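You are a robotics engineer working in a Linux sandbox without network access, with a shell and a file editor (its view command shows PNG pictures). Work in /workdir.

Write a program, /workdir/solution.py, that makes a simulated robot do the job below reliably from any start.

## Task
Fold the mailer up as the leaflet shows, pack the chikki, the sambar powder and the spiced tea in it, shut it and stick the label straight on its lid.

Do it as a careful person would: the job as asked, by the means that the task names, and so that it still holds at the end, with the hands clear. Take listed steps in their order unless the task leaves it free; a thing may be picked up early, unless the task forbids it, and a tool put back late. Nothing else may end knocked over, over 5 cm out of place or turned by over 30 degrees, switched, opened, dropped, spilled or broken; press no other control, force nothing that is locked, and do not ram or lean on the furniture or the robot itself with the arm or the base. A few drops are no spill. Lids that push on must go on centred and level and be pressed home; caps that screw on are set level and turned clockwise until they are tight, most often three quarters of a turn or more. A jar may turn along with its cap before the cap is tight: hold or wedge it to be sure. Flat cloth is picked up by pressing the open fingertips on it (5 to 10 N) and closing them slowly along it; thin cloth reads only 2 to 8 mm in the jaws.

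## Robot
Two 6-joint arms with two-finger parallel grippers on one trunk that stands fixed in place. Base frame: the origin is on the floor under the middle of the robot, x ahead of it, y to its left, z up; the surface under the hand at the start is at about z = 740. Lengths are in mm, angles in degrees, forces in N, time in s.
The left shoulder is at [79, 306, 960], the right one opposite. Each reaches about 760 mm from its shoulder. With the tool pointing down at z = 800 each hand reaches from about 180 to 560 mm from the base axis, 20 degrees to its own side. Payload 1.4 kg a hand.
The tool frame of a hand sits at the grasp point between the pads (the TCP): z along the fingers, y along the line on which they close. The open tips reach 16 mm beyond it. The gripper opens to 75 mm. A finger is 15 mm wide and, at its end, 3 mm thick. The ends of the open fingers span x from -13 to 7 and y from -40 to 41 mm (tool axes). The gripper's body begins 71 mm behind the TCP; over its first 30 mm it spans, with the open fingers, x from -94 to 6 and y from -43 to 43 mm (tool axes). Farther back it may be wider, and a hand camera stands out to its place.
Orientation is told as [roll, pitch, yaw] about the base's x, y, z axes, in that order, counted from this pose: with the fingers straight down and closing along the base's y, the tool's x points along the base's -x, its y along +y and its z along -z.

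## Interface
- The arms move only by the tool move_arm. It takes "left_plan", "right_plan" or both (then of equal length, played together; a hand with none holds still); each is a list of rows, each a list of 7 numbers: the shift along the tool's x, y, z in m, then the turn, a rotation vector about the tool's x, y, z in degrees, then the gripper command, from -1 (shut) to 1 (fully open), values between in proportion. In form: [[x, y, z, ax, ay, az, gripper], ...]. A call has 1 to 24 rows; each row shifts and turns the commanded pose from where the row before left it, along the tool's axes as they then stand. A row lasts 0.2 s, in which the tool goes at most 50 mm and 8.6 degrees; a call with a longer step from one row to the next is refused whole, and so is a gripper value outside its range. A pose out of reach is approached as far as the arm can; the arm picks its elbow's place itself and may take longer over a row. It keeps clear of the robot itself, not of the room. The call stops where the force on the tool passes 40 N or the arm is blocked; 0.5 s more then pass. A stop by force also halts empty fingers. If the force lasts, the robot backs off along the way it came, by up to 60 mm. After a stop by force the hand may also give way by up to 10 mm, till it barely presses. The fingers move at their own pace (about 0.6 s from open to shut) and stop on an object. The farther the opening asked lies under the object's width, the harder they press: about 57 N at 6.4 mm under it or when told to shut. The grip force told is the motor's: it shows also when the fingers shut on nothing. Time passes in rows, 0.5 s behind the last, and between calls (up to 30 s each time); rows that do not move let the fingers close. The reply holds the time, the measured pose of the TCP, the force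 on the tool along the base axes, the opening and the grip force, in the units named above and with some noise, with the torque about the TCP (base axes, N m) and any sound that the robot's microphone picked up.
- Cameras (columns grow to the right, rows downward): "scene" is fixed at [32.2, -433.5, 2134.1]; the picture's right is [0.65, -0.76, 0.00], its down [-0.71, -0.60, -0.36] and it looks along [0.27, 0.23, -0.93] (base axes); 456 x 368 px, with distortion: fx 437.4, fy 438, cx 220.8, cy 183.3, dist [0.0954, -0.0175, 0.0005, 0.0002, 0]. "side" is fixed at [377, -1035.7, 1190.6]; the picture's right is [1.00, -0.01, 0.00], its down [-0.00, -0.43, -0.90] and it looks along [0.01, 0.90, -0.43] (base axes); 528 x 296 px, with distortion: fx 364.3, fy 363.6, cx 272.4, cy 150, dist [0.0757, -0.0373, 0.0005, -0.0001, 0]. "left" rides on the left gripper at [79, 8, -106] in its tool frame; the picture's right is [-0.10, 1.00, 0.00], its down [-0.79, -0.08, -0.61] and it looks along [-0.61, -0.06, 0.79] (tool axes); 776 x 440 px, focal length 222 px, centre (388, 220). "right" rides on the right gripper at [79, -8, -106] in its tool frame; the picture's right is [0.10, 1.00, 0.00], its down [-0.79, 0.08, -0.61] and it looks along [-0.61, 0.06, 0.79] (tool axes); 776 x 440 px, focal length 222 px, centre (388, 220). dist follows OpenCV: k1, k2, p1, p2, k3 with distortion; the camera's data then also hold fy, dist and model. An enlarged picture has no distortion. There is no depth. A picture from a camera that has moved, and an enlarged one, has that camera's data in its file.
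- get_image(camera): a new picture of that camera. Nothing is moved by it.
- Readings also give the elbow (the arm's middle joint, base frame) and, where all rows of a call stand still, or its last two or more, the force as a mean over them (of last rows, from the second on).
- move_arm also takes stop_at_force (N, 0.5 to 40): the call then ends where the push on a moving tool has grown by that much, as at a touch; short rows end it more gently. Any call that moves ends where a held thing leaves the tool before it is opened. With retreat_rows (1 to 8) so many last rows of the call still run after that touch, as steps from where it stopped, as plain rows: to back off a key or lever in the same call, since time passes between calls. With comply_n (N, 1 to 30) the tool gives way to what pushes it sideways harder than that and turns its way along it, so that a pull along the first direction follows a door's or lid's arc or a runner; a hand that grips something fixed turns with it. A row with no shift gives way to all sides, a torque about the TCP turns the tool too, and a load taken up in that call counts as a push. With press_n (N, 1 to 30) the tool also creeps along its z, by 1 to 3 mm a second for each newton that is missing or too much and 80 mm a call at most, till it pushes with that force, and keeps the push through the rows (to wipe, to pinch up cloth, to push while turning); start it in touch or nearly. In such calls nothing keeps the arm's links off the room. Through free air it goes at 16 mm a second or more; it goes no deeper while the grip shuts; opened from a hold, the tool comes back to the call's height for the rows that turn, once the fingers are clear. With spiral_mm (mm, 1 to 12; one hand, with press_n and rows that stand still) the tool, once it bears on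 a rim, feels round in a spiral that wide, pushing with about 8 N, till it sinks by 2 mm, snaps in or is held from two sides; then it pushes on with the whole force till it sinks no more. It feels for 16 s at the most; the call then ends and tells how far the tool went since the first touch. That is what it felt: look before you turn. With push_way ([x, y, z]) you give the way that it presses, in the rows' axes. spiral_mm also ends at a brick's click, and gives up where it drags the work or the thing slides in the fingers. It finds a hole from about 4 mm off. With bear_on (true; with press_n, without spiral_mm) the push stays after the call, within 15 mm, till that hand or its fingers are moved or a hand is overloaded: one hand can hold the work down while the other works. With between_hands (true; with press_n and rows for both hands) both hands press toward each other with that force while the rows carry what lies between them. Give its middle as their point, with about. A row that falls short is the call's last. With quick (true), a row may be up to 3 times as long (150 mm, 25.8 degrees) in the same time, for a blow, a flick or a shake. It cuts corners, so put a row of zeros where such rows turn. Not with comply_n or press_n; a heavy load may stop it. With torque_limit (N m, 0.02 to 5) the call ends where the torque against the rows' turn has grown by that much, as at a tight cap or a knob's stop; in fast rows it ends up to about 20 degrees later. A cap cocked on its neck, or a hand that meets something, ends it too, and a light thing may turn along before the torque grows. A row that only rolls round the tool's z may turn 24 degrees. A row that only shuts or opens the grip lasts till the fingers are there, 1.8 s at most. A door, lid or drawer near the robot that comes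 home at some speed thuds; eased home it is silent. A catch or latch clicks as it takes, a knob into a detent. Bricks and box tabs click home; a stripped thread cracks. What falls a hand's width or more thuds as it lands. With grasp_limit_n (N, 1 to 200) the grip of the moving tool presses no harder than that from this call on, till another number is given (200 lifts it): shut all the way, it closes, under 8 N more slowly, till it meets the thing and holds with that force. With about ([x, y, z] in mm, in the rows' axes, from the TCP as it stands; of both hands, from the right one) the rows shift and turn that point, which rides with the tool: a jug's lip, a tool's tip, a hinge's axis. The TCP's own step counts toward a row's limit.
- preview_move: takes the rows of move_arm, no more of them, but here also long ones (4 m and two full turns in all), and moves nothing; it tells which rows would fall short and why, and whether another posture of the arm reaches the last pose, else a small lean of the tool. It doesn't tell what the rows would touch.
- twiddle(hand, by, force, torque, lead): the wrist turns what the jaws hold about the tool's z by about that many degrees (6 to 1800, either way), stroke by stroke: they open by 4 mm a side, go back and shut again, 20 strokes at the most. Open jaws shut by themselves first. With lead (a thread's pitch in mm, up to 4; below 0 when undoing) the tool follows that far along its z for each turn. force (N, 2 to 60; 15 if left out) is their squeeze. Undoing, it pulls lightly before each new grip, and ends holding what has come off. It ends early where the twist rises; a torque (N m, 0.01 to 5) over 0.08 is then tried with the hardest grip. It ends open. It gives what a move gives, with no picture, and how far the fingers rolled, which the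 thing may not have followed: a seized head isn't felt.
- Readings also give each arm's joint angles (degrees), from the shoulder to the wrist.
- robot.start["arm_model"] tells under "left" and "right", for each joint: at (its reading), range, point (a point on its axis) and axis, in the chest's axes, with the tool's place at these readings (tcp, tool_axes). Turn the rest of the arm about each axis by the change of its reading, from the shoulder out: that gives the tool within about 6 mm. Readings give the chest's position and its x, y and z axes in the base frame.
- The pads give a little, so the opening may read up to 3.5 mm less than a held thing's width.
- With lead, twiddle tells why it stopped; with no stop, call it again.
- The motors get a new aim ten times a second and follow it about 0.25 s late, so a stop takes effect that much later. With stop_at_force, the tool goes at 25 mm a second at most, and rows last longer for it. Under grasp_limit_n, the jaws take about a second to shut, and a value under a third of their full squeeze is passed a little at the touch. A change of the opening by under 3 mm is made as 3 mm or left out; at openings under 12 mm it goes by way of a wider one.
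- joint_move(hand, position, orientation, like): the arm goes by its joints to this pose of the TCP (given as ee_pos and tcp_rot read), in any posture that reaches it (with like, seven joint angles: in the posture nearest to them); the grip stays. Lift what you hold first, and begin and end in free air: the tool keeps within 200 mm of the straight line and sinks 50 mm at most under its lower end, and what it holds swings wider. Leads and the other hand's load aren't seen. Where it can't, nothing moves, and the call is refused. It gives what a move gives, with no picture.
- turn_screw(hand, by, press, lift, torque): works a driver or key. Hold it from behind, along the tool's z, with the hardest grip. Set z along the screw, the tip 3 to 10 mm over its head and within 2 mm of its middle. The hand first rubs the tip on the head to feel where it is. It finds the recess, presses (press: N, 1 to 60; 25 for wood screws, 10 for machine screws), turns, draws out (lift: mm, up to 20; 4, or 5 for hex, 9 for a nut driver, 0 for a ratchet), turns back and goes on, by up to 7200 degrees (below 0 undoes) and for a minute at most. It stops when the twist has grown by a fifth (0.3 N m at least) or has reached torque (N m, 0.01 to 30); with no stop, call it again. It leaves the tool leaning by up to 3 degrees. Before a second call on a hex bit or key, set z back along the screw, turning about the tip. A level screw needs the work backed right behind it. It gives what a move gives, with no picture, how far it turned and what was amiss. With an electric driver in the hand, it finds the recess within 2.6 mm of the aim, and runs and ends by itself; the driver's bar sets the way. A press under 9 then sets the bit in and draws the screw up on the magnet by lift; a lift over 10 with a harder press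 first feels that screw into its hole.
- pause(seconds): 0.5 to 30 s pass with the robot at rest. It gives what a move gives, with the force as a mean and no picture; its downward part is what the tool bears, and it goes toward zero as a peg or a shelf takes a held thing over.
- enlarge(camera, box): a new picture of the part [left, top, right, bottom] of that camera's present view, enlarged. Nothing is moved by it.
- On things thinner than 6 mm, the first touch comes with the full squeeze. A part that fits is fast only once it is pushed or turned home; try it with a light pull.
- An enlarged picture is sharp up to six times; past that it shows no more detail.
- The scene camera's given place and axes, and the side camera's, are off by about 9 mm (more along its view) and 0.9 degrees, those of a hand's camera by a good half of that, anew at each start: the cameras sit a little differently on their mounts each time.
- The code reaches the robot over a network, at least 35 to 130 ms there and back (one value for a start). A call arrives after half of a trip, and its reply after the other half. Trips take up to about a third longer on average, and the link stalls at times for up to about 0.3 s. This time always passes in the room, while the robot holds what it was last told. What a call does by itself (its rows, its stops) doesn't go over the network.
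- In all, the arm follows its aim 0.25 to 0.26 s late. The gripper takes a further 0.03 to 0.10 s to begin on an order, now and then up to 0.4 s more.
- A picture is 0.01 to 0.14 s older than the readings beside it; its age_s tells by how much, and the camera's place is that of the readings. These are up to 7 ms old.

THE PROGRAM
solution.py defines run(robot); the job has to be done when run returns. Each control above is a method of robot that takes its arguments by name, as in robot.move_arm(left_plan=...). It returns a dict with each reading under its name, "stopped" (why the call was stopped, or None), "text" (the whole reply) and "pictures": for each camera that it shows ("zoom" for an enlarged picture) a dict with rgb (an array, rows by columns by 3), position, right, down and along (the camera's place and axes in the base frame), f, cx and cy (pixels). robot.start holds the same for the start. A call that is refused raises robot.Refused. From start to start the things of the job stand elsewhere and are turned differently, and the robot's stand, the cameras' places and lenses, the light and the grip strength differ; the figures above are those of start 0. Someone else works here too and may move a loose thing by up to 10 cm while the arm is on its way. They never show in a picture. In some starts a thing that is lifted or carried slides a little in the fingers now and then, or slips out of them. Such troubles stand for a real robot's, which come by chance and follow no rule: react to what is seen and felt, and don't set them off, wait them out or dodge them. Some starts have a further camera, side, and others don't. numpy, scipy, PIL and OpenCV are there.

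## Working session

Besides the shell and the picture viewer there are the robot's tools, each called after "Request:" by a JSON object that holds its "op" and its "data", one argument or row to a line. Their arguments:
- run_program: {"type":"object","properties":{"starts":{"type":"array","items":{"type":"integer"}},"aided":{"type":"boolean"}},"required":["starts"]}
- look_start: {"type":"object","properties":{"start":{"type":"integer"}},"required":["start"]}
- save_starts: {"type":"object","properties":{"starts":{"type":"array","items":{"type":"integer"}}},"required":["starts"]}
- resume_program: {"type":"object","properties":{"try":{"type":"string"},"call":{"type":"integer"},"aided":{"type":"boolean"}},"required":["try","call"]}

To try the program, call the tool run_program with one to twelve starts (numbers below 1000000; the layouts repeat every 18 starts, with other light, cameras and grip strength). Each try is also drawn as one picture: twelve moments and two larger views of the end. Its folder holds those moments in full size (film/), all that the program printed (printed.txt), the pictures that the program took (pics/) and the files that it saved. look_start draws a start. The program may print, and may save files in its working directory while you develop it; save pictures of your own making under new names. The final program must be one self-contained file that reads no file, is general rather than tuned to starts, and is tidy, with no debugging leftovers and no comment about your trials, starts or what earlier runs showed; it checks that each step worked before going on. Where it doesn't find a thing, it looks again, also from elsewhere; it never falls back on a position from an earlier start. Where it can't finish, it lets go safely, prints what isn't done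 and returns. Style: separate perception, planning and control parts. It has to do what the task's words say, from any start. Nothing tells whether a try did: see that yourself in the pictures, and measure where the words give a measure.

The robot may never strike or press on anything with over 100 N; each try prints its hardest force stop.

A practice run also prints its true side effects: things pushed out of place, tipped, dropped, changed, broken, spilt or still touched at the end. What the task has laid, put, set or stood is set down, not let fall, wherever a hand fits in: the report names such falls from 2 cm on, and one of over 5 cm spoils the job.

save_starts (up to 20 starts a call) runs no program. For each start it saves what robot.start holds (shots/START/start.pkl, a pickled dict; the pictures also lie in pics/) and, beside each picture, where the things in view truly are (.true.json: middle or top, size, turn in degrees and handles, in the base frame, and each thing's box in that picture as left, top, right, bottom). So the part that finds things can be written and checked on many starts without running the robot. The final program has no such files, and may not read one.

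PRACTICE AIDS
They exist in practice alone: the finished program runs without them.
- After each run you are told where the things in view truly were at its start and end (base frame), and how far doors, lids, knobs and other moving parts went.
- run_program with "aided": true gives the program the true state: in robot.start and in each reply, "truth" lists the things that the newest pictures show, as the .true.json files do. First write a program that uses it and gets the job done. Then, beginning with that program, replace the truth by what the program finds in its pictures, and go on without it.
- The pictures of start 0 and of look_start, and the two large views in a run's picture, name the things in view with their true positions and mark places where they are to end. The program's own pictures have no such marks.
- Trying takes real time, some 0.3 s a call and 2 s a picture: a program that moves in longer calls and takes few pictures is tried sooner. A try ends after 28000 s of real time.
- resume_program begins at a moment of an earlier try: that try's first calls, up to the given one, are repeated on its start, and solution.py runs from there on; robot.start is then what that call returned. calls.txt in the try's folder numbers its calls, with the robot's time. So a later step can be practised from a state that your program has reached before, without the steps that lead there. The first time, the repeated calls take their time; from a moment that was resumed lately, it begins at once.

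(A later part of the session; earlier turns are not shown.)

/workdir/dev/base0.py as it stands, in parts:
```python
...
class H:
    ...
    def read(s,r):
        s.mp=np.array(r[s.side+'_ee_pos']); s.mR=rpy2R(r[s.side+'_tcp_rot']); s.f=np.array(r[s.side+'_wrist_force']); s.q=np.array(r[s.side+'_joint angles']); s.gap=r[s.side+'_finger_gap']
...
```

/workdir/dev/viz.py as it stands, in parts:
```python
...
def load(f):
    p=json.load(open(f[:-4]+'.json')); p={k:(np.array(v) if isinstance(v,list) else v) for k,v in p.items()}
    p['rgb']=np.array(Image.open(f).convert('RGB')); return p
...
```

```bash
mkdir -p /workdir/parts; cd /workdir; cat > parts/10_geometry.py <<'EOF'
import itertools

import cv2
import numpy as np

# ============================================================================
# Geometry: poses are 4 x 4 matrices, lengths mm, angles degrees
# ============================================================================

EX, EY, EZ = np.eye(3)
FINGERS_DOWN = np.diag([-1.0, 1.0, -1.0])


def vec(*values):
    return np.array(values, float)


def unit(v):
    return v / np.linalg.norm(v)


def cross(a, b):
    return vec(a[1] * b[2] - a[2] * b[1], a[2] * b[0] - a[0] * b[2], a[0] * b[1] - a[1] * b[0])


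def sind(angle):
    return np.sin(np.radians(angle))


def cosd(angle):
    return np.cos(np.radians(angle))


def wrap(angle, period=360.0):
    return (angle + period / 2) % period - period / 2


def rot(turn):
    """Rotation matrix of a rotation vector."""
    return cv2.Rodrigues(np.radians(np.asarray(turn, float)))[0]


def turn_of(rotation):
    """Rotation vector of a rotation matrix."""
    skew = vec(rotation[2, 1] - rotation[1, 2], rotation[0, 2] - rotation[2, 0], rotation[1, 0] - rotation[0, 1]) / 2
    sine, cosine = np.linalg.norm(skew), (np.trace(rotation) - 1) / 2
    if cosine < -0.99:
        return np.degrees(cv2.Rodrigues(np.ascontiguousarray(rotation))[0].ravel())
    return np.degrees(skew * (np.arctan2(sine, cosine) / sine if sine > 1e-9 else 1.0))


def pose(position=(0, 0, 0), rotation=None):
    result = np.eye(4)
    result[:3, 3] = position
    if rotation is not None:
        result[:3, :3] = rotation
    return result


def nudge(six):
    """Pose of a shift and a rotation vector."""
    return pose(six[:3], rot(six[3:6]))


def inverse(frame):
    return pose(-frame[:3, 3] @ frame[:3, :3], frame[:3, :3].T)


def apply(frame, points):
    return np.asarray(points, float) @ frame[:3, :3].T + frame[:3, 3]


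def turned(point, turn):
    """Pose that turns about an axis through a point."""
    rotation = rot(turn)
    return pose(point - rotation @ point, rotation)


def difference(a, b):
    """Shift and turn from pose a to pose b, along a's axes."""
    step = inverse(a) @ b
    return np.r_[step[:3, 3], turn_of(step[:3, :3])]


def blend(a, b, part):
    return a @ nudge(difference(a, b) * part)


def shifted(frame, shift):
    return pose(shift) @ frame


def heading(direction):
    return np.degrees(np.arctan2(direction[1], direction[0]))


EOF
cat > parts/20_kinematics.py <<'EOF'
# ============================================================================
# The arms' kinematics
# ============================================================================

class Linkage:
    """Closed-form kinematics of one arm, with its measures from the robot's arm model.

    The six angles are: swing, shoulder, elbow, wrist pitch, wrist yaw, roll.
    """

    LIMITS = np.array([[-140, 140], [-88, 118], [2, 175], [-88, 88], [-88, 88], [-118, 118]], float)

    def __init__(self, model, chest):
        used = [i for i, (low, high) in enumerate(model["range"]) if high > low]
        point, axis = np.array(model["point"])[used] + chest, np.array(model["axis"])[used]
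        tcp, (tool_x, _, tool_z) = np.array(model["tcp"]) + chest, np.array(model["tool_axes"])
        self.foot = vec(point[0, 0], point[0, 1], point[1, 2])
        self.offset = np.linalg.norm(point[1, :2] - point[0, :2])
        self.upper = np.linalg.norm(point[2] - point[1])
        self.fore = np.linalg.norm(point[3] - point[2])
        bend = np.arccos(unit(point[2] - point[1]) @ unit(point[3] - point[2]))
        self.crank = model["at"][used[2]] - np.degrees(bend)
        wrist = point[4] - axis[4] * ((point[4] - point[3]) @ axis[4])
        self.wrist = np.linalg.norm(wrist - point[3])
        self.tool = vec((tcp - wrist) @ tool_x, 0, (tcp - wrist) @ tool_z)

    def chain(self, q):
        """The TCP's pose, and a point and the axis of each joint."""
        out, side = vec(cosd(q[0]), sind(q[0]), 0), vec(-sind(q[0]), cosd(q[0]), 0)
        fore, pitch = q[1] + q[2] - self.crank, q[1] + q[2] + q[3] - 90
        ahead, above = out * cosd(pitch) - EZ * sind(pitch), out * sind(pitch) + EZ * cosd(pitch)
        shoulder = self.foot + self.offset * out
        elbow = shoulder + self.upper * (out * sind(q[1]) + EZ * cosd(q[1]))
        knuckle = elbow + self.fore * (out * sind(fore) + EZ * cosd(fore))
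        wrist = knuckle + self.wrist * ahead
        z, across = ahead * cosd(q[4]) + side * sind(q[4]), side * cosd(q[4]) - ahead * sind(q[4])
        axes = np.stack([across * sind(q[5]) - above * cosd(q[5]), across * cosd(q[5]) + above * sind(q[5]), z], 1)
        points = np.array([self.foot, shoulder, elbow, knuckle, wrist, wrist])
        return pose(wrist + axes @ self.tool, axes), points, np.array([EZ, side, side, side, above, z])

    def forward(self, q):
        return self.chain(q)[0]

    def solve(self, tcp):
        """Joint angles for a pose, and their least distance from a limit (below 0: out of reach)."""
        x, y, z = tcp[:3, :3].T
        reach = tcp[:3, 3] - tcp[:3, :3] @ self.tool - self.foot
        swing = heading(reach)
        out, side = vec(cosd(swing), sind(swing), 0), vec(-sind(swing), cosd(swing), 0)
        pitch = heading((z @ out, -z[2]))
        above = out * sind(pitch) + EZ * cosd(pitch)
        u = np.hypot(reach[0], reach[1]) - self.offset - self.wrist * cosd(pitch)
        v = reach[2] + self.wrist * sind(pitch)
        cosine = (u * u + v * v - self.upper ** 2 - self.fore ** 2) / (2 * self.upper * self.fore)
        bend = np.degrees(np.arccos(np.clip(cosine, -1, 1)))
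        shoulder = heading((v, u)) - heading((self.upper + self.fore * cosd(bend), self.fore * sind(bend)))
        elbow = bend + self.crank
        q = vec(swing, shoulder, elbow, pitch + 90 - shoulder - elbow,
                np.degrees(np.arcsin(np.clip(z @ side, -1, 1))), heading((-x @ above, y @ above)))
        stretch = (self.upper + self.fore - np.hypot(u, v) - 4) / 2
        return q, min(np.minimum(q - self.LIMITS[:, 0], self.LIMITS[:, 1] - q).min(), stretch)


class Errors:
    """How an arm and its camera truly differ from their readings."""

    # joint zeros, the foot's pose, sag per metre of lever, the camera's pose on the hand
    SPREAD = np.r_[1, 1, 1, 2.5, 2.5, 3, [4] * 3, [0.7] * 3, [1.5] * 4, [6] * 3, [0.6] * 3]

    def __init__(self, linkage, mount):
        self.linkage, self.mount, self.values = linkage, mount, np.zeros(len(self.SPREAD))

    def joint_error(self, q):
        tcp, points, axes = self.linkage.chain(q)
        lever = apply(tcp, (-40, 0, -110)) - points
        torque = (lever[:, 0] * axes[:, 1] - lever[:, 1] * axes[:, 0]) / 1000
        return self.values[:6] + np.r_[0, self.values[12:16], 0] * torque

    def foot_error(self):
        return pose(self.values[6:9]) @ turned(self.linkage.foot, self.values[9:12])

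    def true_tcp(self, q):
        return self.foot_error() @ self.linkage.forward(q + self.joint_error(q))

    def true_mount(self):
        return pose(self.mount[:3, 3] + self.values[16:19], rot(self.values[19:22]) @ self.mount[:3, :3])

    def reading_for(self, tcp):
        """The joint readings at which the TCP truly has this pose, and their distance from a limit."""
        q, margin = self.linkage.solve(inverse(self.foot_error()) @ tcp)
        q = q - self.joint_error(q)
        limits = self.linkage.LIMITS
        return q, min(margin + 3, np.minimum(q - limits[:, 0], limits[:, 1] - q).min())


def read_pose(position, angles):
    """Pose of a position and [roll, pitch, yaw] as the robot tells them."""
    return pose(position, rot(EZ * angles[2]) @ rot(EY * angles[1]) @ rot(EX * angles[0]) @ FINGERS_DOWN)


def told_angles(tcp):
    r = tcp[:3, :3] @ FINGERS_DOWN
    return [heading((r[2, 2], r[2, 1])), heading((np.hypot(r[0, 0], r[1, 0]), -r[2, 0])), heading(r[:, 0])]


EOF
cat > dev/t1.py <<'EOF'
import pickle,glob
for f in ['10_geometry','20_kinematics']: exec(open('/workdir/parts/%s.py'%f).read())
np.set_printoptions(precision=2,suppress=True,linewidth=170)
out,st=pickle.load(open('viz/cal_006.pkl','rb'))
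E={};D=[]
for s in ('left','right'):
    L=Linkage(st['arm_model'][s],np.array(st['chest position'])); print(vars(L))
    ms=[]
    for side,r,c0,R0,c,R,n,ok,pc,Rc in out:
        if side!=s: continue
        T=read_pose(r[s+'_ee_pos'],r[s+'_tcp_rot']); q,m=L.solve(T); ms.append(inverse(T)@pose(c0,R0)); D.append((s,q,pose(c,R)))
    print(q,r[s+'_joint angles'],difference(T,L.forward(q)),told_angles(T),r[s+'_tcp_rot']); print(np.array([difference(pose(ms[0][:3,3]),m) for m in ms]).std(0), np.array([difference(np.eye(4),m) for m in ms]).mean(0))
    E[s]=Errors(L,nudge(np.array([difference(np.eye(4),m) for m in ms]).mean(0)))
def res(x,raw=False):
    E['left'].values=x[3:25];E['right'].values=x[25:47]; B=pose([x[0],x[1],0])@turned(vec(391,-20,0),EZ*x[2])
    o=np.array([difference(B@T,E[s].true_tcp(q)@E[s].true_mount())*[1,1,1,2.6,2.6,2.6] for s,q,T in D])
    if raw: return o
    tips=[]
    for s,us in (('left',[(-37.5-.8,(982-750)/2.5,117/2.5),(37.5+.8,(1270-750)/2.5,90/2.5),(0,374/2.5,102/2.5)]),('right',[(-38.3,(955-750)/2.5,(581-450)/2.5),(38.3,(1243-750)/2.5,(601-450)/2.5),(0,351/2.5,(591-450)/2.5)])):
        for y,u,v in us:
            d=apply(inverse(E[s].true_mount()),(7,y,16)); tips+=list((d[:2]/d[2]*221.6+[388,220]-[u+240,v+150])/.5)
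    return np.r_[o.ravel()/.5,tips,x/np.r_[.3,.3,.3,Errors.SPREAD,Errors.SPREAD]]
x=np.zeros(47)
for it in range(3):
    r=res(x); J=np.stack([(res(x+np.eye(47)[j]*.01)-r)/.01 for j in range(47)],1); x-=np.linalg.lstsq(J,r,rcond=None)[0]
print(res(x,True).std(0),res(x)[192:204]/2); print(x[:3]);print(x[3:25]);print(x[25:])
print('CAL=',{'left':x[3:25].round(2).tolist(),'right':x[25:].round(2).tolist()})
EOF
python3 dev/t1.py
```

```text
{'foot': array([ 59.9, 300. , 960. ]), 'offset': np.float64(20.017242567346795), 'upper': np.float64(264.04999526604814), 'fore': np.float64(252.17027977142743), 'crank': np.float64(13.763524440699229), 'wrist': np.float64(74.09115641699418), 'tool': array([ 43.93,   0.  , 166.28])}
[-39.    63.31  39.95  66.53  -8.61  89.86] [-16.4, 1.0, 0.0, 103.7, 75.3, 90.0, -16.8] [ 0.  0.  0. -0.  0. -0.] [np.float64(10.3), np.float64(-8.500000000000002), np.float64(-130.4)] [0.0, -0.1, -0.4]
[0.48 0.47 0.21 0.06 0.06 0.05] [  79.63    8.04 -106.24  -28.44  -31.35   91.69]
{'foot': array([  59.9, -300. ,  960. ]), 'offset': np.float64(20.035218990567596), 'upper': np.float64(264.0130867968479), 'fore': np.float64(252.21540397049503), 'crank': np.float64(13.740223905474124), 'wrist': np.float64(73.93679822554753), 'tool': array([ 43.94,   0.  , 166.29])}
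[ 42.8   32.81  94.55  17.07 -17.77 -23.78] [42.8, 32.8, 0.0, 94.6, 17.0, 107.8, -23.8] [ 0.  0.  0.  0. -0. -0.] [np.float64(-30.799999999999994), np.float64(-25.6), np.float64(68.0)] [-30.8, -25.6, 68.0]
[0.27 0.33 0.19 0.05 0.06 0.07] [  79.51   -7.63 -105.51  -30.58  -27.67   81.06]
[0.72 0.52 0.66 0.36 0.34 0.34] [ 0.59 -0.7  -0.79 -0.36 -0.05  0.14  0.5  -0.45 -0.48 -0.13  0.05 -0.23]
[ 0.06 -0.02 -0.14]
[ 0.51  0.72 -0.3  -2.32 -3.45  4.43 -8.36  3.98  3.54  0.36 -0.9   0.25  0.5   1.64  2.31  1.49  3.57 -3.14 -6.59 -0.68 -0.44  0.12]
[ 0.24  0.01 -0.23 -0.56 -1.32  1.16 -2.23 -0.15  1.7  -0.17 -0.32  0.12  0.24  1.57  2.58  0.43 11.13  4.84 -1.42 -0.14 -0.04  0.51]
CAL= {'left': [0.51, 0.72, -0.3, -2.32, -3.45, 4.43, -8.36, 3.98, 3.54, 0.36, -0.9, 0.25, 0.5, 1.64, 2.31, 1.49, 3.57, -3.14, -6.59, -0.68, -0.44, 0.12], 'right': [0.24, 0.01, -0.23, -0.56, -1.32, 1.16, -2.23, -0.15, 1.7, -0.17, -0.32, 0.12, 0.24, 1.57, 2.58, 0.43, 11.13, 4.84, -1.42, -0.14, -0.04, 0.51]}
```

```bash
cd /workdir; cat > parts/50_control.py <<'EOF'
# ============================================================================
# Control
# ============================================================================

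class Hand:
    """One arm: what it reads, what it was told, and where its fingers truly are."""

    FRICTION = vec(0.15, 0.4, 0.35, 0.2, 0.22, 0.15)  # how far each joint trails its command

    def __init__(self, name, start):
        self.name, self.sign = name, 1 if name == "left" else -1
        self.linkage = Linkage(start["arm_model"][name], np.array(start["chest position"]))
        self.read(start)
        self.errors = Errors(self.linkage, inverse(self.reading) @ camera_pose(start["pictures"][name]))
        self.command, self.gap_asked = self.reading, self.gap
        self.aim, self.aim_q, self.lead, self.trim = self.tcp, self.q, np.zeros(6), np.zeros(6)

    def read(self, reply):
        self.reading = read_pose(reply[self.name + "_ee_pos"], reply[self.name + "_tcp_rot"])
        self.q = self.linkage.solve(self.reading)[0]
        self.force = np.array(reply[self.name + "_wrist_force"])
        self.gap = reply[self.name + "_finger_gap"]

    @property
    def tcp(self):
        return self.errors.true_tcp(self.q)

    def margin(self, tcp):
        return self.errors.reading_for(tcp)[1]

    def row(self, tcp, gap):
        """The row that takes the TCP to a true pose, leading each joint by its friction."""
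        q, _ = self.errors.reading_for(tcp)
        q = np.clip(q, self.linkage.LIMITS[:, 0] + 0.7, self.linkage.LIMITS[:, 1] - 0.7)
        self.lead = np.clip(self.lead + 3 * (q - self.aim_q), -self.FRICTION, self.FRICTION)
        command = self.linkage.forward(q + self.lead + self.trim)
        step = difference(self.command, command)
        self.command, self.aim, self.aim_q, self.gap_asked = command, tcp, q, gap
        return [*(step[:3] / 1000).tolist(), *step[3:].tolist(), float(np.clip(gap / 37.5 - 1, -1, 1))]


def spaced(start, poses, step, turn):
    """The way through some poses, cut into rows of at most this step and turn."""
    rows = []
    for goal in poses:
        change = difference(start, goal)
        count = int(np.ceil(max(np.linalg.norm(change[:3]) / step, np.linalg.norm(change[3:]) / turn, 0.1)))
        rows += [start @ nudge(change * (i + 1) / count) for i in range(count)]
        start = goal
    return rows


class Motion:
    """Moves the hands along ways given as true poses of their TCPs."""

    def __init__(self, robot):
        self.robot = robot
        self.left, self.right = Hand("left", robot.start), Hand("right", robot.start)
        self.hands = (self.left, self.right)
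        self.sounds = []

    def take(self, reply):
        for hand in self.hands:
            hand.read(reply)
        self.reply = reply
        return reply

    def play(self, ways, **options):
        """Plays rows (pose, opening) for one hand or both; tells why it stopped, if it did."""
        length = max(len(way) for way in ways.values())
        for first in range(0, length, 24):
            plans = {}
            for hand, way in ways.items():
                rows = (way + [way[-1]] * length)[first:min(length, first + 24)]
                plans[hand.name + "_plan"] = [hand.row(*row) for row in rows]
            reply = self.take(self.robot.move_arm(**plans, **options))
            if reply["stopped"]:
                for hand in ways:
                    self.forget_command(hand)
                return reply["stopped"]
        return None

    def forget_command(self, hand):
        hand.command, hand.aim, hand.aim_q = hand.reading, hand.tcp, hand.q
        hand.lead, hand.trim = np.zeros(6), np.zeros(6)

    def go(self, hand, poses, gap=None, step=35, turn=7, **options):
        gap = hand.gap_asked if gap is None else gap
        return self.play({hand: [(p, gap) for p in spaced(hand.aim, poses, step, turn)]}, **options)

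    def resync(self, hand):
        """Makes the commanded pose known exactly; the hand must be in free air."""
        self.take(self.robot.joint_move(hand=hand.name, position=hand.command[:3, 3].tolist(),
                                        orientation=[float(a) for a in told_angles(hand.command)]))


EOF
cat > parts/30_camera.py <<'EOF'
def camera_pose(picture):
    axes = np.stack([picture["right"], picture["down"], picture["along"]], 1)
    u, _, vt = np.linalg.svd(axes)
    return pose(picture["position"], u @ vt)


EOF
cat > dev/exp_common.py <<'EOF'
np.set_printoptions(precision=1,suppress=True,linewidth=200)
CAL= {'left': [0.51, 0.72, -0.3, -2.32, -3.45, 4.43, -8.36, 3.98, 3.54, 0.36, -0.9, 0.25, 0.5, 1.64, 2.31, 1.49, 3.57, -3.14, -6.59, -0.68, -0.44, 0.12], 'right': [0.24, 0.01, -0.23, -0.56, -1.32, 1.16, -2.23, -0.15, 1.7, -0.17, -0.32, 0.12, 0.24, 1.57, 2.58, 0.43, 11.13, 4.84, -1.42, -0.14, -0.04, 0.51]}
LOGF=open('log.txt','w')
def P(*a): print(*a,file=LOGF,flush=True)
def tool(z,y):
    z=unit(np.array(z,float)); y=np.array(y,float); y=unit(y-z*(y@z)); return np.stack([cross(y,z),y,z],1)
def at(point,R,on=(0,0,16)): return pose(np.array(point,float)-R@np.array(on,float),R)
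SHORT={'mailer':'','left':'L','right':'R','front':'f','back':'b','wall':'','ear':'ear','outer':'out','inner':'in','top':'top','lid':'lid','wing':'w','tuck':'tuck','flap':''}
def tr(r):
    o=[]
    for t in r.get('truth',[]):
        if t['name']=='mailer': o.append('M%s yaw%s tilt%s'%(t['centre'],t['yaw'],t['tilt']))
        elif 'now' in t and abs(t['now'])>1.5: o.append('%s=%d'%(''.join(SHORT[w] for w in t['name'].split()),t['now']))
    return ' '.join(o)
def show(m,h,M,tag='',on=(0,0,16)):
    Mi=inverse(M); P(tag,h.name[0],'aim',apply(Mi@h.aim,on),'is',apply(Mi@h.tcp,on),'F',h.force@M[:3,:3],'gap',h.gap,m.reply['stopped'] or '',[l for l in m.reply['text'].split('\n') if 'sound' in l or 'hear' in l] or '',tr(m.reply))
EOF
cat > build.sh <<'EOF'
#!/bin/bash
# usage: build.sh [extra files appended]
cd /workdir; cat parts/*.py "$@" > solution.py; python3 -c "import ast;ast.parse(open('solution.py').read())"
EOF
chmod +x build.sh
cat > dev/e1.py <<'EOF'
def run(robot):
    m=Motion(robot); L,R=m.hands
    for h in m.hands: h.errors.values=np.array(CAL[h.name]); h.aim=h.tcp
    M=pose((391,-20,740),rot(EZ*-73.14))
    for h in m.hands: m.resync(h)
    RL=tool((0.45,0.35,-1),(-1,1,0))
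    m.go(L,[M@at((-60,30,120),RL),M@at((-60,30,20),RL)],gap=0); show(m,L,M)
    for z in (10,6,4,2,0,-2,-4,-7,-10,-14,-6):
        m.go(L,[M@at((-60,30,z),RL)]); show(m,L,M)
    robot.get_image(camera='left')
    RR=tool((-0.1,0.35,-1),(0,1,0)); on=(0,-37.5,16)
    RR=tool((0,0.35,-1),(0,1,0))
    P(R.errors.reading_for(M@at((40,-135,3),RR,on)))
    m.go(R,[M@at((40,-135,120),RR,on),M@at((40,-135,15),RR,on)],gap=75); show(m,R,M,'',on)
    for p in ((-135,4),(-135,1),(-135,-2),(-126,-2),(-122,-2),(-120,-2),(-118,-2),(-116,-2)):
        m.go(R,[M@at((40,*p),RR,on)],step=5); show(m,R,M,'',on)
    robot.get_image(camera='right')
    for a in (5,10,20,30,45,60):
        m.go(R,[M@at((40,-59-(57-a*.2)*cosd(a),-2+(57-a*.2)*sind(a)),RR,on)],step=5); show(m,R,M,a,on)
        if a in (10,30,60): P(tr(robot.get_image(camera='right')))
    robot.get_image(camera='side'); P(m.reply['text'])
EOF
./build.sh dev/exp_common.py dev/e1.py
```

```text
(no output)
```

Request:
{"op": "run_program", "data": {
  "starts": [10],
  "aided": true
}}

```text
start 10: the program ran to its end; ended at 30 s after 35 calls; force stops 0; side effects: parcel is still touched; picture: runs/007_start10/film.png
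truly, at the start (base frame, mm): mailer middle [391.0, -20.0, 741.0], turned -73.0 degrees; chikki middle [373.0, -516.0, 749.0], turned -139.0 degrees; mailer inside top [395.0, -19.0, 743.0], turned -73.0 degrees; sambar powder middle [370.0, 331.0, 751.0], turned 179.0 degrees; spiced tea middle [294.0, -304.0, 751.0], turned -154.0 degrees; label middle [545.0, -311.0, 815.0], turned -74.0 degrees; mailer right front ear middle [341.0, -162.0, 741.0], turned to -0.0 degrees (shut 90.0, open 0.0); mailer right wall top middle [439.0, -178.0, 741.0], turned to 0.0 degrees (shut 90.0, open 0.0); mailer right inner wall middle [449.0, -210.0, 741.0], turned to 0.0 degrees (shut 90.0, open 0.0); mailer right outer wall middle [429.0, -144.0, 741.0], turned to -0.0 degrees (shut 90.0, open 0.0); mailer left inner wall middle [333.0, 170.0, 741.0], turned to 0.0 degrees (shut 90.0, open 0.0); mailer front wall middle [304.0, -46.0, 741.0], turned to 0.0 degrees (shut 90.0, open 0.0); mailer left wall top middle [343.0, 138.0, 741.0], turned to 0.0 degrees (shut 90.0, open 0.0); mailer right back ear middle [511.0, -110.0, 741.0], turned to 0.0 degrees (shut 90.0, open 0.0); label feeder middle [581.0, -300.0, 777.0], turned -74.0 degrees; mailer left outer wall middle [353.0, 104.0, 741.0], turned to -0.0 degrees (shut 90.0, open 0.0)
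truly, at the end (base frame, mm): mailer middle [391.0, -20.0, 741.0], turned -73.0 degrees; chikki middle [373.0, -516.0, 749.0], turned -139.0 degrees; mailer inside top [395.0, -19.0, 743.0], turned -73.0 degrees; sambar powder middle [370.0, 331.0, 751.0], turned 179.0 degrees; spiced tea middle [294.0, -304.0, 751.0], turned -154.0 degrees; label middle [545.0, -311.0, 815.0], turned -74.0 degrees; mailer left outer wall middle [354.0, 104.0, 742.0], turned to 0.0 degrees (shut 90.0, open 0.0); mailer front wall middle [305.0, -47.0, 742.0], turned to 0.0 degrees (shut 90.0, open 0.0); mailer left back ear middle [442.0, 121.0, 742.0], turned to 0.0 degrees (shut 90.0, open 0.0); mailer back wall middle [478.0, 6.0, 741.0], turned to 0.0 degrees (shut 90.0, open 0.0); mailer left wall top middle [343.0, 137.0, 742.0], turned to -0.0 degrees (shut 90.0, open 0.0); mailer right front ear middle [341.0, -162.0, 742.0], turned to -0.0 degrees (shut 90.0, open 0.0); mailer right outer wall middle [429.0, -145.0, 742.0], turned to 0.0 degrees (shut 90.0, open 0.0); mailer left front ear middle [271.0, 69.0, 742.0], turned to 0.0 degrees (shut 90.0, open 0.0); mailer left inner wall middle [333.0, 170.0, 742.0], turned to -0.0 degrees (shut 90.0, open 0.0); mailer right wall top middle [439.0, -178.0, 742.0], turned to -0.0 degrees (shut 90.0, open 0.0)
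truly, parts that move: mailer right front ear turns from 90 (shut) to 0 (open) degrees: -0 at the start, -0 to -0 on the way, -0 at the end; mailer right wall top turns from 90 (shut) to 0 (open) degrees: 0 at the start, 0 to 0 on the way, -0 at the end; mailer right inner wall turns from 90 (shut) to 0 (open) degrees: 0 at the start, 0 to 0 on the way, 0 at the end; mailer right outer wall turns from 90 (shut) to 0 (open) degrees: -0 at the start, -0 to -0 on the way, 0 at the end; mailer left inner wall turns from 90 (shut) to 0 (open) degrees: 0 at the start, 0 to 0 on the way, -0 at the end; mailer front wall turns from 90 (shut) to 0 (open) degrees: 0 at the start, 0 to 0 on the way, 0 at the end; mailer left wall top turns from 90 (shut) to 0 (open) degrees: 0 at the start, 0 to 0 on the way, -0 at the end; mailer right back ear turns from 90 (shut) to 0 (open) degrees: 0 at the start, 0 to 0 on the way, 0 at the end
```

```bash
cd /workdir; d=$(ls -d runs/* | tail -1); head -33 $d/log.txt; python3 dev/viz.py viz/m.png 3 500 $(ls $d/pics/*.png | tail -n +5)
```

```text
 l aim [-60.  30.  20.] is [-60.6  27.6  20.6] F [-1.9  0.8  1.5] gap 0.0   M[391.0, -20.0, 741.0] yaw-73.0 tilt0
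 l aim [-60.  30.  10.] is [-61.7  26.6   8.7] F [0.6 0.6 1.3] gap 0.0   M[391.0, -20.0, 741.0] yaw-73.0 tilt0
 l aim [-60.  30.   6.] is [-61.3  27.4   7.5] F [-1.4 -0.5  2.6] gap 0.0   M[391.0, -20.0, 741.0] yaw-73.0 tilt0
 l aim [-60.  30.   4.] is [-61.5  27.7   7.4] F [-1.1 -2.1  4.1] gap 0.0   M[391.0, -20.0, 741.0] yaw-73.0 tilt0
 l aim [-60.  30.   2.] is [-61.1  27.1   7.1] F [-2.7 -2.2  5.2] gap 0.0   M[391.0, -20.0, 741.0] yaw-73.0 tilt0
 l aim [-60.  30.   0.] is [-61.4  27.4   7. ] F [-4.3 -2.   9.4] gap 0.0   M[391.0, -20.0, 741.0] yaw-73.0 tilt0
 l aim [-60.  30.  -2.] is [-61.3  27.3   7. ] F [-3.9 -2.9 10.5] gap 0.0   M[391.0, -20.0, 741.0] yaw-73.0 tilt0
 l aim [-60.  30.  -4.] is [-61.6  28.    7.3] F [-3.  -1.8 10.2] gap 0.0   M[391.0, -20.0, 741.0] yaw-73.0 tilt0
 l aim [-60.  30.  -7.] is [-61.   27.    6.8] F [-6.2 -4.1 13.6] gap 0.0   M[391.0, -20.0, 741.0] yaw-73.0 tilt0
 l aim [-60.  30. -10.] is [-61.   27.1   6.6] F [-7.1 -5.1 16.2] gap 0.0   M[391.0, -20.0, 741.0] yaw-73.0 tilt0
 l aim [-60.  30. -14.] is [-61.2  27.7   6.2] F [-7.6 -5.5 20.1] gap 0.0   M[391.0, -20.0, 741.0] yaw-73.0 tilt0
 l aim [-60.  30.  -6.] is [-61.1  27.9   7.2] F [-3.8 -2.7 10. ] gap 0.0   M[391.0, -20.0, 741.0] yaw-73.0 tilt0
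(array([ 36.5,  18. , 144.4,  -0.1,  -4.9, 107.9]), np.float64(10.059260654938143))
 r aim [  40. -135.   15.] is [  40.6 -137.5   14.4] F [0.4 0.3 1. ] gap 74.9   M[391.0, -20.0, 741.0] yaw-73.0 tilt0
 r aim [  40. -135.    4.] is [  39.4 -136.9    3.1] F [0.4 0.4 1.2] gap 74.9   M[391.0, -20.0, 741.0] yaw-73.0 tilt0
 r aim [  40. -135.    1.] is [  39.8 -136.9    2.2] F [ 0.8 -0.7  5.9] gap 74.9   M[391.0, -20.0, 741.0] yaw-73.0 tilt0
 r aim [  40. -135.   -2.] is [  39.7 -136.9    2. ] F [ 2.2 -2.1 10. ] gap 74.9   M[391.0, -20.0, 741.0] yaw-73.0 tilt0
 r aim [  40. -126.   -2.] is [  40.4 -135.8    2.2] F [ 1.8 -5.4  8.3] gap 74.9   M[391.0, -20.0, 741.0] yaw-73.0 tilt0
 r aim [  40. -122.   -2.] is [  41.  -135.4    2. ] F [ 2.3 -4.4  9.2] gap 74.9   M[391.0, -20.0, 741.0] yaw-73.0 tilt0
 r aim [  40. -120.   -2.] is [  41.  -135.4    2. ] F [ 2.1 -5.4  9. ] gap 74.9   M[391.0, -20.0, 741.0] yaw-73.0 tilt0
 r aim [  40. -118.   -2.] is [  41.  -135.3    1.9] F [ 1.9 -6.4 12.6] gap 74.9   M[391.0, -20.0, 741.0] yaw-73.0 tilt0
 r aim [  40. -116.   -2.] is [  40.9 -135.1    1.8] F [ 2.2 -6.6 13.6] gap 74.9   M[391.0, -20.0, 741.0] yaw-73.0 tilt0
5 r aim [  40.  -114.8    2.9] is [  41.1 -135.2    2.5] F [-0.2 -4.4  6. ] gap 74.9   M[391.0, -20.0, 741.0] yaw-73.0 tilt0
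10 r aim [  40.  -113.2    7.6] is [  38.9 -120.2    7.8] F [-0.4  1.1 -0.5] gap 74.9   M[391.0, -20.0, 741.0] yaw-73.0 tilt0
M[391.0, -20.0, 741.0] yaw-73.0 tilt0
20 r aim [  40.  -108.8   16.1] is [  37.8 -109.6   17.2] F [-1.   2.4 -2.1] gap 74.9   M[391.0, -20.0, 741.0] yaw-73.0 tilt0
30 r aim [  40.  -103.2   23.5] is [  36.7 -104.5   24.3] F [ 1.9 -2.9 -1. ] gap 74.9   M[391.0, -20.0, 741.0] yaw-73.0 tilt0
M[391.0, -20.0, 741.0] yaw-73.0 tilt0
45 r aim [ 40.  -92.9  31.9] is [ 38.  -92.3  34.2] F [ 0.  -0.6 -0.5] gap 74.9   M[391.0, -20.0, 741.0] yaw-73.0 tilt0
60 r aim [ 40.  -81.5  37. ] is [ 39.5 -81.5  37. ] F [-0.3 -1.8 -0.1] gap 74.9   M[391.0, -20.0, 741.0] yaw-73.0 tilt0
M[391.0, -20.0, 741.0] yaw-73.0 tilt0
clock: 30.2
left_ee_pos: [396.0, 49.0, 757.5]
```

View /workdir/viz/m.png

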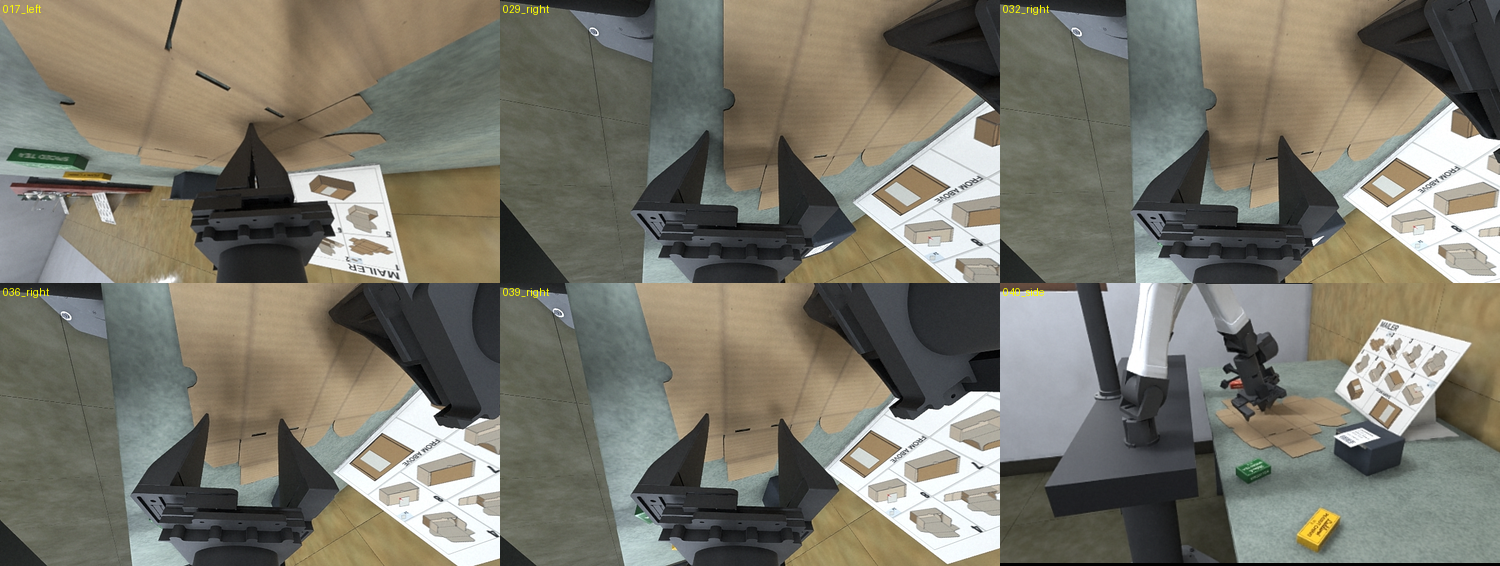

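```bash
cd /workdir; cat >> dev/exp_common.py <<'EOF'
import pickle
TRACE=[]
_take=Motion.take
def take(self,reply):
    r=_take(self,reply)
    for h in self.hands: TRACE.append((h.name,h.linkage.solve(h.command)[0],h.q,h.force,np.array(reply[h.name+'_ft_torque']),h.linkage.chain(h.q)))
    pickle.dump(TRACE,open('trace.pkl','wb'))
    return r
Motion.take=take
EOF
cat > dev/e1.py <<'EOF'
def run(robot):
    m=Motion(robot); L,R=m.hands
    for h in m.hands: h.errors.values=np.array(CAL[h.name]); h.aim=h.tcp
    M=pose((391,-20,740),rot(EZ*-73.14))
    for h in m.hands: m.resync(h)
    RR=tool((0,0.35,-1),(0,1,0)); on=(0,-37.5,16)
    m.go(R,[M@at((40,-140,120),RR,on),M@at((40,-140,15),RR,on)],gap=75); show(m,R,M,'',on)
    for p in ((40,-140,2),(40,-140,-5),(40,-140,-15),(55,-140,-15),(25,-140,-15),(40,-125,-15),(40,-155,-15),(40,-140,-25),(60,-120,-25),(20,-160,-25),(40,-140,-5),(40,-140,20)):
        m.go(R,[M@at(p,RR,on)],step=10); show(m,R,M,'',on)
EOF
./build.sh dev/exp_common.py dev/e1.py
```

```text
(no output)
```

Request:
{"op": "run_program", "data": {
  "starts": [10]
}}

```text
start 10: the program ran to its end; ended at 19 s after 15 calls; force stops 6, the hardest at 54 N; side effects: none; picture: runs/008_start10/film.png
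truly, at the start (base frame, mm): mailer middle [391.0, -20.0, 741.0], turned -73.0 degrees; chikki middle [373.0, -516.0, 749.0], turned -139.0 degrees; mailer inside top [395.0, -19.0, 743.0], turned -73.0 degrees; sambar powder middle [370.0, 331.0, 751.0], turned 179.0 degrees; spiced tea middle [294.0, -304.0, 751.0], turned -154.0 degrees; label middle [545.0, -311.0, 815.0], turned -74.0 degrees; mailer right front ear middle [341.0, -162.0, 741.0], turned to -0.0 degrees (shut 90.0, open 0.0); mailer right wall top middle [439.0, -178.0, 741.0], turned to 0.0 degrees (shut 90.0, open 0.0); mailer right inner wall middle [449.0, -210.0, 741.0], turned to 0.0 degrees (shut 90.0, open 0.0); mailer right outer wall middle [429.0, -144.0, 741.0], turned to -0.0 degrees (shut 90.0, open 0.0); mailer left inner wall middle [333.0, 170.0, 741.0], turned to 0.0 degrees (shut 90.0, open 0.0); mailer front wall middle [304.0, -46.0, 741.0], turned to 0.0 degrees (shut 90.0, open 0.0); mailer left wall top middle [343.0, 138.0, 741.0], turned to 0.0 degrees (shut 90.0, open 0.0); mailer right back ear middle [511.0, -110.0, 741.0], turned to 0.0 degrees (shut 90.0, open 0.0); label feeder middle [581.0, -300.0, 777.0], turned -74.0 degrees; mailer left outer wall middle [353.0, 104.0, 741.0], turned to -0.0 degrees (shut 90.0, open 0.0)
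truly, at the end (base frame, mm): mailer middle [391.0, -20.0, 741.0], turned -73.0 degrees; chikki middle [373.0, -516.0, 749.0], turned -139.0 degrees; mailer inside top [395.0, -19.0, 743.0], turned -73.0 degrees; sambar powder middle [370.0, 331.0, 751.0], turned 179.0 degrees; spiced tea middle [294.0, -304.0, 751.0], turned -154.0 degrees; label middle [545.0, -311.0, 815.0], turned -74.0 degrees; mailer front wall middle [304.0, -46.0, 741.0], turned to 0.0 degrees (shut 90.0, open 0.0); mailer right front ear middle [341.0, -162.0, 741.0], turned to -0.0 degrees (shut 90.0, open 0.0); mailer right outer wall middle [429.0, -144.0, 741.0], turned to -0.0 degrees (shut 90.0, open 0.0); mailer left front ear middle [270.0, 70.0, 741.0], turned to -0.0 degrees (shut 90.0, open 0.0); mailer right wall top middle [439.0, -178.0, 741.0], turned to 0.0 degrees (shut 90.0, open 0.0); mailer right inner wall middle [449.0, -210.0, 741.0], turned to 0.0 degrees (shut 90.0, open 0.0); mailer left outer wall middle [353.0, 104.0, 741.0], turned to -0.0 degrees (shut 90.0, open 0.0); mailer back wall middle [478.0, 6.0, 741.0], turned to -0.0 degrees (shut 90.0, open 0.0); mailer right back ear middle [511.0, -110.0, 741.0], turned to 0.0 degrees (shut 90.0, open 0.0); mailer left wall top middle [343.0, 138.0, 741.0], turned to 0.0 degrees (shut 90.0, open 0.0)
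truly, parts that move: mailer right front ear turns from 90 (shut) to 0 (open) degrees: -0 at the start, -0 to -0 on the way, -0 at the end; mailer right wall top turns from 90 (shut) to 0 (open) degrees: 0 at the start, 0 to 0 on the way, 0 at the end; mailer right inner wall turns from 90 (shut) to 0 (open) degrees: 0 at the start, 0 to 0 on the way, 0 at the end; mailer right outer wall turns from 90 (shut) to 0 (open) degrees: -0 at the start, -0 to -0 on the way, -0 at the end; mailer left inner wall turns from 90 (shut) to 0 (open) degrees: 0 at the start, 0 to 0 on the way, 0 at the end; mailer front wall turns from 90 (shut) to 0 (open) degrees: 0 at the start, 0 to 0 on the way, 0 at the end; mailer left wall top turns from 90 (shut) to 0 (open) degrees: 0 at the start, 0 to 0 on the way, 0 at the end; mailer right back ear turns from 90 (shut) to 0 (open) degrees: 0 at the start, 0 to 0 on the way, 0 at the end
```

```bash
cd /workdir; d=$(ls -d runs/* | tail -1); cat $d/log.txt; cat > dev/stiff.py <<'EOF'
import pickle,sys,numpy as np
np.set_printoptions(precision=2,suppress=True,linewidth=200)
T=pickle.load(open(sys.argv[1],'rb')); E=[];Q=[]
for n,qc,q,F,M,(tcp,P,A) in T:
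    if n!='right': continue
    E.append(qc-q); Q.append(-(np.cross(A,tcp[:3,3]-P)@F/1000+A@M))
E,Q=np.array(E),np.array(Q); print(np.c_[E,Q])
for j in range(6):
    k=np.polyfit(np.radians(E[:,j]),Q[:,j],1); print(j,k,(np.polyval(k,np.radians(E[:,j]))-Q[:,j]).std())
EOF
python3 dev/stiff.py $d/trace.pkl
```

```text
 r aim [  40. -140.   15.] is [  40.4 -142.1   16.4] F [0.7 0.5 1.6] gap 74.9   
 r aim [  40. -140.    2.] is [  40.9 -142.9    2.5] F [ 1.7 -3.6  7.4] gap 74.9   
 r aim [  40. -140.   -5.] is [  40.  -143.3    2. ] F [ 4.  -3.1 15.9] gap 74.9   
 r aim [  40. -140.  -15.] is [  40.4 -144.1    0.2] F [ 7.5 -8.3 31.7] gap 74.9   
 r aim [  55. -140.  -15.] is [  42.3 -142.6    1.9] F [ 3.3 -7.2 25.6] gap 74.9   
 r aim [  40.5 -144.5    2.5] is [  40.5 -144.5    2.5] F [-0.1  0.4  0.8] gap 74.9 stopped in row 3 (right hand): the force on the tool passed its limit at 42 N (the readings are from after the stop); the commanded pose is now the measured one  
 r aim [  41.3 -147.5    2.5] is [  41.3 -147.5    2.5] F [ 0.5 -1.1  1.7] gap 74.9 stopped in row 3 (right hand): the force on the tool passed its limit at 43 N (the readings are from after the stop); the commanded pose is now the measured one  
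 r aim [  41.9 -151.2    2.5] is [  41.9 -151.2    2.5] F [ 0.3 -0.7  1.8] gap 74.9 stopped in row 2 (right hand): the force on the tool passed its limit at 47 N (the readings are from after the stop); the commanded pose is now the measured one  
 r aim [  43.1 -155.5    2.4] is [  43.1 -155.5    2.4] F [ 1.4 -3.4  4.1] gap 74.9 stopped in row 3 (right hand): the force on the tool passed its limit at 50 N (the readings are from after the stop); the commanded pose is now the measured one  
 r aim [  42.7 -162.9    2.5] is [  42.7 -162.9    2.5] F [-0.4  0.4  2.6] gap 74.9 stopped in row 5 (right hand): the force on the tool passed its limit at 44 N (the readings are from after the stop); the commanded pose is now the measured one  
 r aim [  44.4 -170.3    2.4] is [  44.4 -170.3    2.4] F [ 1.  -1.1  6. ] gap 74.9 stopped in row 4 (right hand): the force on the tool passed its limit at 54 N (the readings are from after the stop); the commanded pose is now the measured one  
 r aim [  40. -140.   -5.] is [  44.3 -169.     1.6] F [ 7.  -9.4 30.2] gap 74.9   
 r aim [  40. -140.   20.] is [  38.5 -139.6   21.1] F [ 0.1 -0.  -1. ] gap 74.9   
[[  0.02   0.01  -0.01   0.     0.     0.02   0.1    0.07   0.1    0.03   0.01  -0.06]
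 [  0.02   0.01  -0.01   0.     0.     0.02  -0.24   0.06  -0.11  -0.16  -0.17  -0.01]
 [ -0.01   1.02   0.11  -0.75  -0.07   0.04   0.23   0.43   0.4    0.11   0.05  -0.02]
 [  0.07   0.86  -0.01  -0.65  -0.13   0.     0.01   1.11  -0.46  -0.56  -0.21   0.07]
 [  0.04   2.47   0.29  -2.55  -0.39   0.1    0.64   3.16   0.84  -0.28  -0.12   0.02]
 [  0.53   4.56   0.51  -5.04  -1.14   0.49   0.8    5.9    0.73  -1.01  -0.38   0.22]
 [ -0.24   3.41   0.36  -3.07  -3.61  -0.04  -0.01   4.79   0.79  -0.6   -0.89  -0.02]
 [  1.99   5.48   0.25  -7.22   0.44   3.44   0.06   0.3    0.35   0.15   0.03  -0.04]
 [  0.39   5.57  -0.56  -8.96  -2.64   1.28  -0.02   0.15  -0.29  -0.26  -0.03   0.06]
 [  0.99   4.59   2.13  -6.17  -0.74   2.67  -0.02   0.25  -0.08  -0.14  -0.04   0.03]
 [  0.44   8.78  -1.05  -9.62  -2.01   1.96  -0.09   0.29  -0.95  -0.67  -0.11   0.12]
 [ -2.32   8.49  -1.6  -12.86  -5.57  -0.41  -0.1    0.66   0.57   0.12  -0.2   -0.01]
 [  6.49   7.59   3.04 -15.04  -4.56   8.29   0.     1.06   0.25  -0.24  -0.16   0.11]
 [  0.3    3.38  -0.42  -8.32  -2.49   1.97   0.35   4.69  -0.4   -1.94  -0.77   0.37]
 [ -0.09  -0.14  -0.51   0.43  -0.3   -0.35  -0.01  -0.35  -0.3   -0.14   0.     0.04]]
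0 [-0.16  0.12] 0.27338867209873247
1 [1.63 1.4 ] 1.9838752291660104
2 [6.12 0.08] 0.494576711325606
3 [ 0.82 -0.3 ] 0.5208147497835004
4 [ 3.8 -0.1] 0.24396005661304412
5 [0.68 0.04] 0.10558070635370367
```

```bash
cd /workdir; python3 - <<'EOF'
s=open('parts/50_control.py').read()
a=s.index('class Hand:')
s=s[:a]+'''class Aim:
    """Where a point of the hand is to be, how the tool is turned, how far it is open and how it pushes there."""

    def __init__(self, place, rotation, gap=0.0, on=(0, 0, 16), push=(0, 0, 0)):
        self.on, self.gap, self.push = np.array(on, float), float(gap), np.array(push, float)
        self.place, self.rotation = np.array(place, float), rotation

    @property
    def tcp(self):
        return pose(self.place - self.rotation @ self.on, self.rotation)

    def but(self, **changes):
        return Aim(**{**vars(self), **changes})

    def moved(self, shift):
        return self.but(place=self.place + shift)

    def into(self, frame):
        """This aim, given in a frame, in the frame's parent."""
        turn = frame[:3, :3]
        return self.but(place=apply(frame, self.place), rotation=turn @ self.rotation, push=turn @ self.push)

    def toward(self, goal, part):
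        start = apply(self.tcp, goal.on)
        return Aim(start + (goal.place - start) * part,
                   self.rotation @ rot(turn_of(self.rotation.T @ goal.rotation) * part),
                   self.gap + (goal.gap - self.gap) * part, goal.on, self.push + (goal.push - self.push) * part)


def spaced(start, aims, step, turn):
    """The way through some aims, cut into rows of at most this step and turn."""
    rows = []
    for goal in aims:
        change = difference(start.tcp, goal.tcp)
        count = max(np.linalg.norm(change[:3]) / step, np.linalg.norm(change[3:]) / turn,
                    np.linalg.norm(goal.push - start.push) / 2.5, abs(goal.gap - start.gap) / max(step, 8), 0.1)
        count = int(np.ceil(count))
        rows += [start.toward(goal, (i + 1) / count) for i in range(count)]
        start = goal
    return rows


class Hand:
    """One arm: what it reads, what it was told, and where its fingers truly are."""

    FRICTION = vec(0.15, 0.4, 0.35, 0.2, 0.22, 0.15)  # how far each joint trails its command
    STIFFNESS = vec(80, 80, 80, 11, 11, 11) * 1000 * np.pi / 180  # N mm a degree

    def __init__(self, name, start):
        self.name, self.sign = name, 1 if name == "left" else -1
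        self.linkage = Linkage(start["arm_model"][name], np.array(start["chest position"]))
        self.read(start)
        self.errors = Errors(self.linkage, inverse(self.reading) @ camera_pose(start["pictures"][name]))
        self.restart(self.gap)

    def read(self, reply):
        self.reading = read_pose(reply[self.name + "_ee_pos"], reply[self.name + "_tcp_rot"])
        self.q = self.linkage.solve(self.reading)[0]
        self.force = np.array(reply[self.name + "_wrist_force"])
        self.gap = reply[self.name + "_finger_gap"]

    def restart(self, gap):
        """Takes the measured pose as the commanded one."""
        tcp = self.tcp
        self.aim = Aim(tcp[:3, 3], tcp[:3, :3], gap, (0, 0, 0))
        self.command, self.aim_q, self.lead = self.reading, self.q, np.zeros(6)

    @property
    def tcp(self):
        return self.errors.true_tcp(self.q)

    def margin(self, aim):
        return self.errors.reading_for(aim.tcp)[1]

    def row(self, aim):
        """The row that reaches an aim: each joint leads by its friction and by its share of the push."""
        q, _ = self.errors.reading_for(aim.tcp)
        self.lead = np.clip(self.lead + 3 * (q - self.aim_q), -self.FRICTION, self.FRICTION)
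        _, points, axes = self.linkage.chain(q)
        strain = np.cross(axes, aim.place - points) @ aim.push / self.STIFFNESS
        limits = self.linkage.LIMITS
        command = self.linkage.forward(np.clip(q + self.lead + strain, limits[:, 0] + 0.7, limits[:, 1] - 0.7))
        step = difference(self.command, command)
        self.command, self.aim, self.aim_q = command, aim, q
        return [*(step[:3] / 1000).tolist(), *step[3:].tolist(), float(np.clip(aim.gap / 37.5 - 1, -1, 1))]


class Motion:
    """Moves the hands along ways given as aims in the base frame."""

    def __init__(self, robot):
        self.robot = robot
        self.left, self.right = Hand("left", robot.start), Hand("right", robot.start)
        self.hands = (self.left, self.right)

    def take(self, reply):
        for hand in self.hands:
            hand.read(reply)
        self.reply = reply
        return reply

    def play(self, ways, **options):
        """Plays rows for one hand or both; tells why it stopped, if it did."""
        length = max(len(way) for way in ways.values())
        for first in range(0, length, 24):
            plans = {}
            for hand, way in ways.items():
                rows = (way + [way[-1]] * length)[first:min(length, first + 24)]
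                plans[hand.name + "_plan"] = [hand.row(aim) for aim in rows]
            reply = self.take(self.robot.move_arm(**plans, **options))
            if reply["stopped"]:
                for hand in ways:
                    hand.restart(hand.aim.gap)
                return reply["stopped"]
        return None

    def go(self, hand, aims, step=35, turn=6, **options):
        return self.play({hand: spaced(hand.aim, aims, step, turn)}, **options)

    def resync(self, hand):
        """Makes the commanded pose known exactly; the hand must be in free air."""
        self.take(self.robot.joint_move(hand=hand.name, position=hand.command[:3, 3].tolist(),
                                        orientation=[float(a) for a in told_angles(hand.command)]))


'''
open('parts/50_control.py','w').write(s)
s=open('dev/exp_common.py').read()
a=s.index('def show'); b=s.index('import pickle')
s=s[:a]+'''def show(m,h,M,tag=''):
    Mi=inverse(M); a=h.aim; P(tag,h.name[0],'aim',apply(Mi,a.place),'is',apply(Mi@h.tcp,a.on),'F',h.force@M[:3,:3],'gap',h.gap,m.reply['stopped'] or '',[l for l in m.reply['text'].split('\\n') if 'sound' in l or 'hear' in l] or '',tr(m.reply))
def setup(robot):
    m=Motion(robot)
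    for h in m.hands: h.errors.values=np.array(CAL[h.name]); h.restart(h.gap)
    M=pose((391,-20,740),rot(EZ*-73.14))
    def go(h,*aims,tag='',**k):
        m.go(h,[a.into(M) for a in aims],**k); show(m,h,M,tag)
    return m,m.left,m.right,M,go
'''
open('dev/exp_common.py','w').write(s)
EOF
cat > dev/e1.py <<'EOF'
def run(robot):
    m,L,R,M,go=setup(robot)
    for h in m.hands: m.resync(h)
    a=Aim((-70,35,120),tool((0.6,0.2,-1),(-1,1,0)))
    go(L,a,a.but(place=(-70,35,20)),a.but(place=(-70,35,8)),a.but(place=(-70,35,6),push=(0,0,-10)))
    b=Aim((40,-130,100),tool((0,0.3,-1),(0,1,0)),75,(0,-37.5,16))
    go(R,b,b.but(place=(40,-130,12)))
    go(R,b.but(place=(40,-127,3)),step=5)
    go(R,b.but(place=(40,-127,2),push=(0,0,-1)),step=5)
    go(R,b.but(place=(40,-122,2),push=(0,1,-1)),step=2)
    go(R,b.but(place=(40,-121,2),push=(0,3,-1)),step=2)
    go(R,b.but(place=(40,-121,2),push=(0,5,-1)),step=2)
    robot.get_image(camera='right')
    for t in (5,10,20,30,45,60):
        f=5 if t<25 else 3
        go(R,b.but(place=(40,-59-62*cosd(t),2+62*sind(t)),push=(0,f*cosd(t),-f*sind(t)+1)),step=4,tag=t)
        if t in (10,30,60): P(tr(robot.get_image(camera='right')))
EOF
./build.sh dev/exp_common.py dev/e1.py
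cat > dev/last.sh <<'EOF'
#!/bin/bash
# show log and montage of the last run: last.sh [cols] [width] [skip]
cd /workdir; d=$(ls -d runs/* | tail -1); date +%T; cut -c1-260 $d/log.txt; tail -3 $d/printed.txt | cut -c1-300
n=$(ls $d/pics/*.png | grep -v /000_ | wc -l); [ $n -gt 0 ] && python3 dev/viz.py viz/m.png ${1:-3} ${2:-480} $(ls $d/pics/*.png | grep -v /000_ | tail -n +$((${3:-0}+1))); true
EOF
chmod +x dev/last.sh
```

```text
(no output)
```

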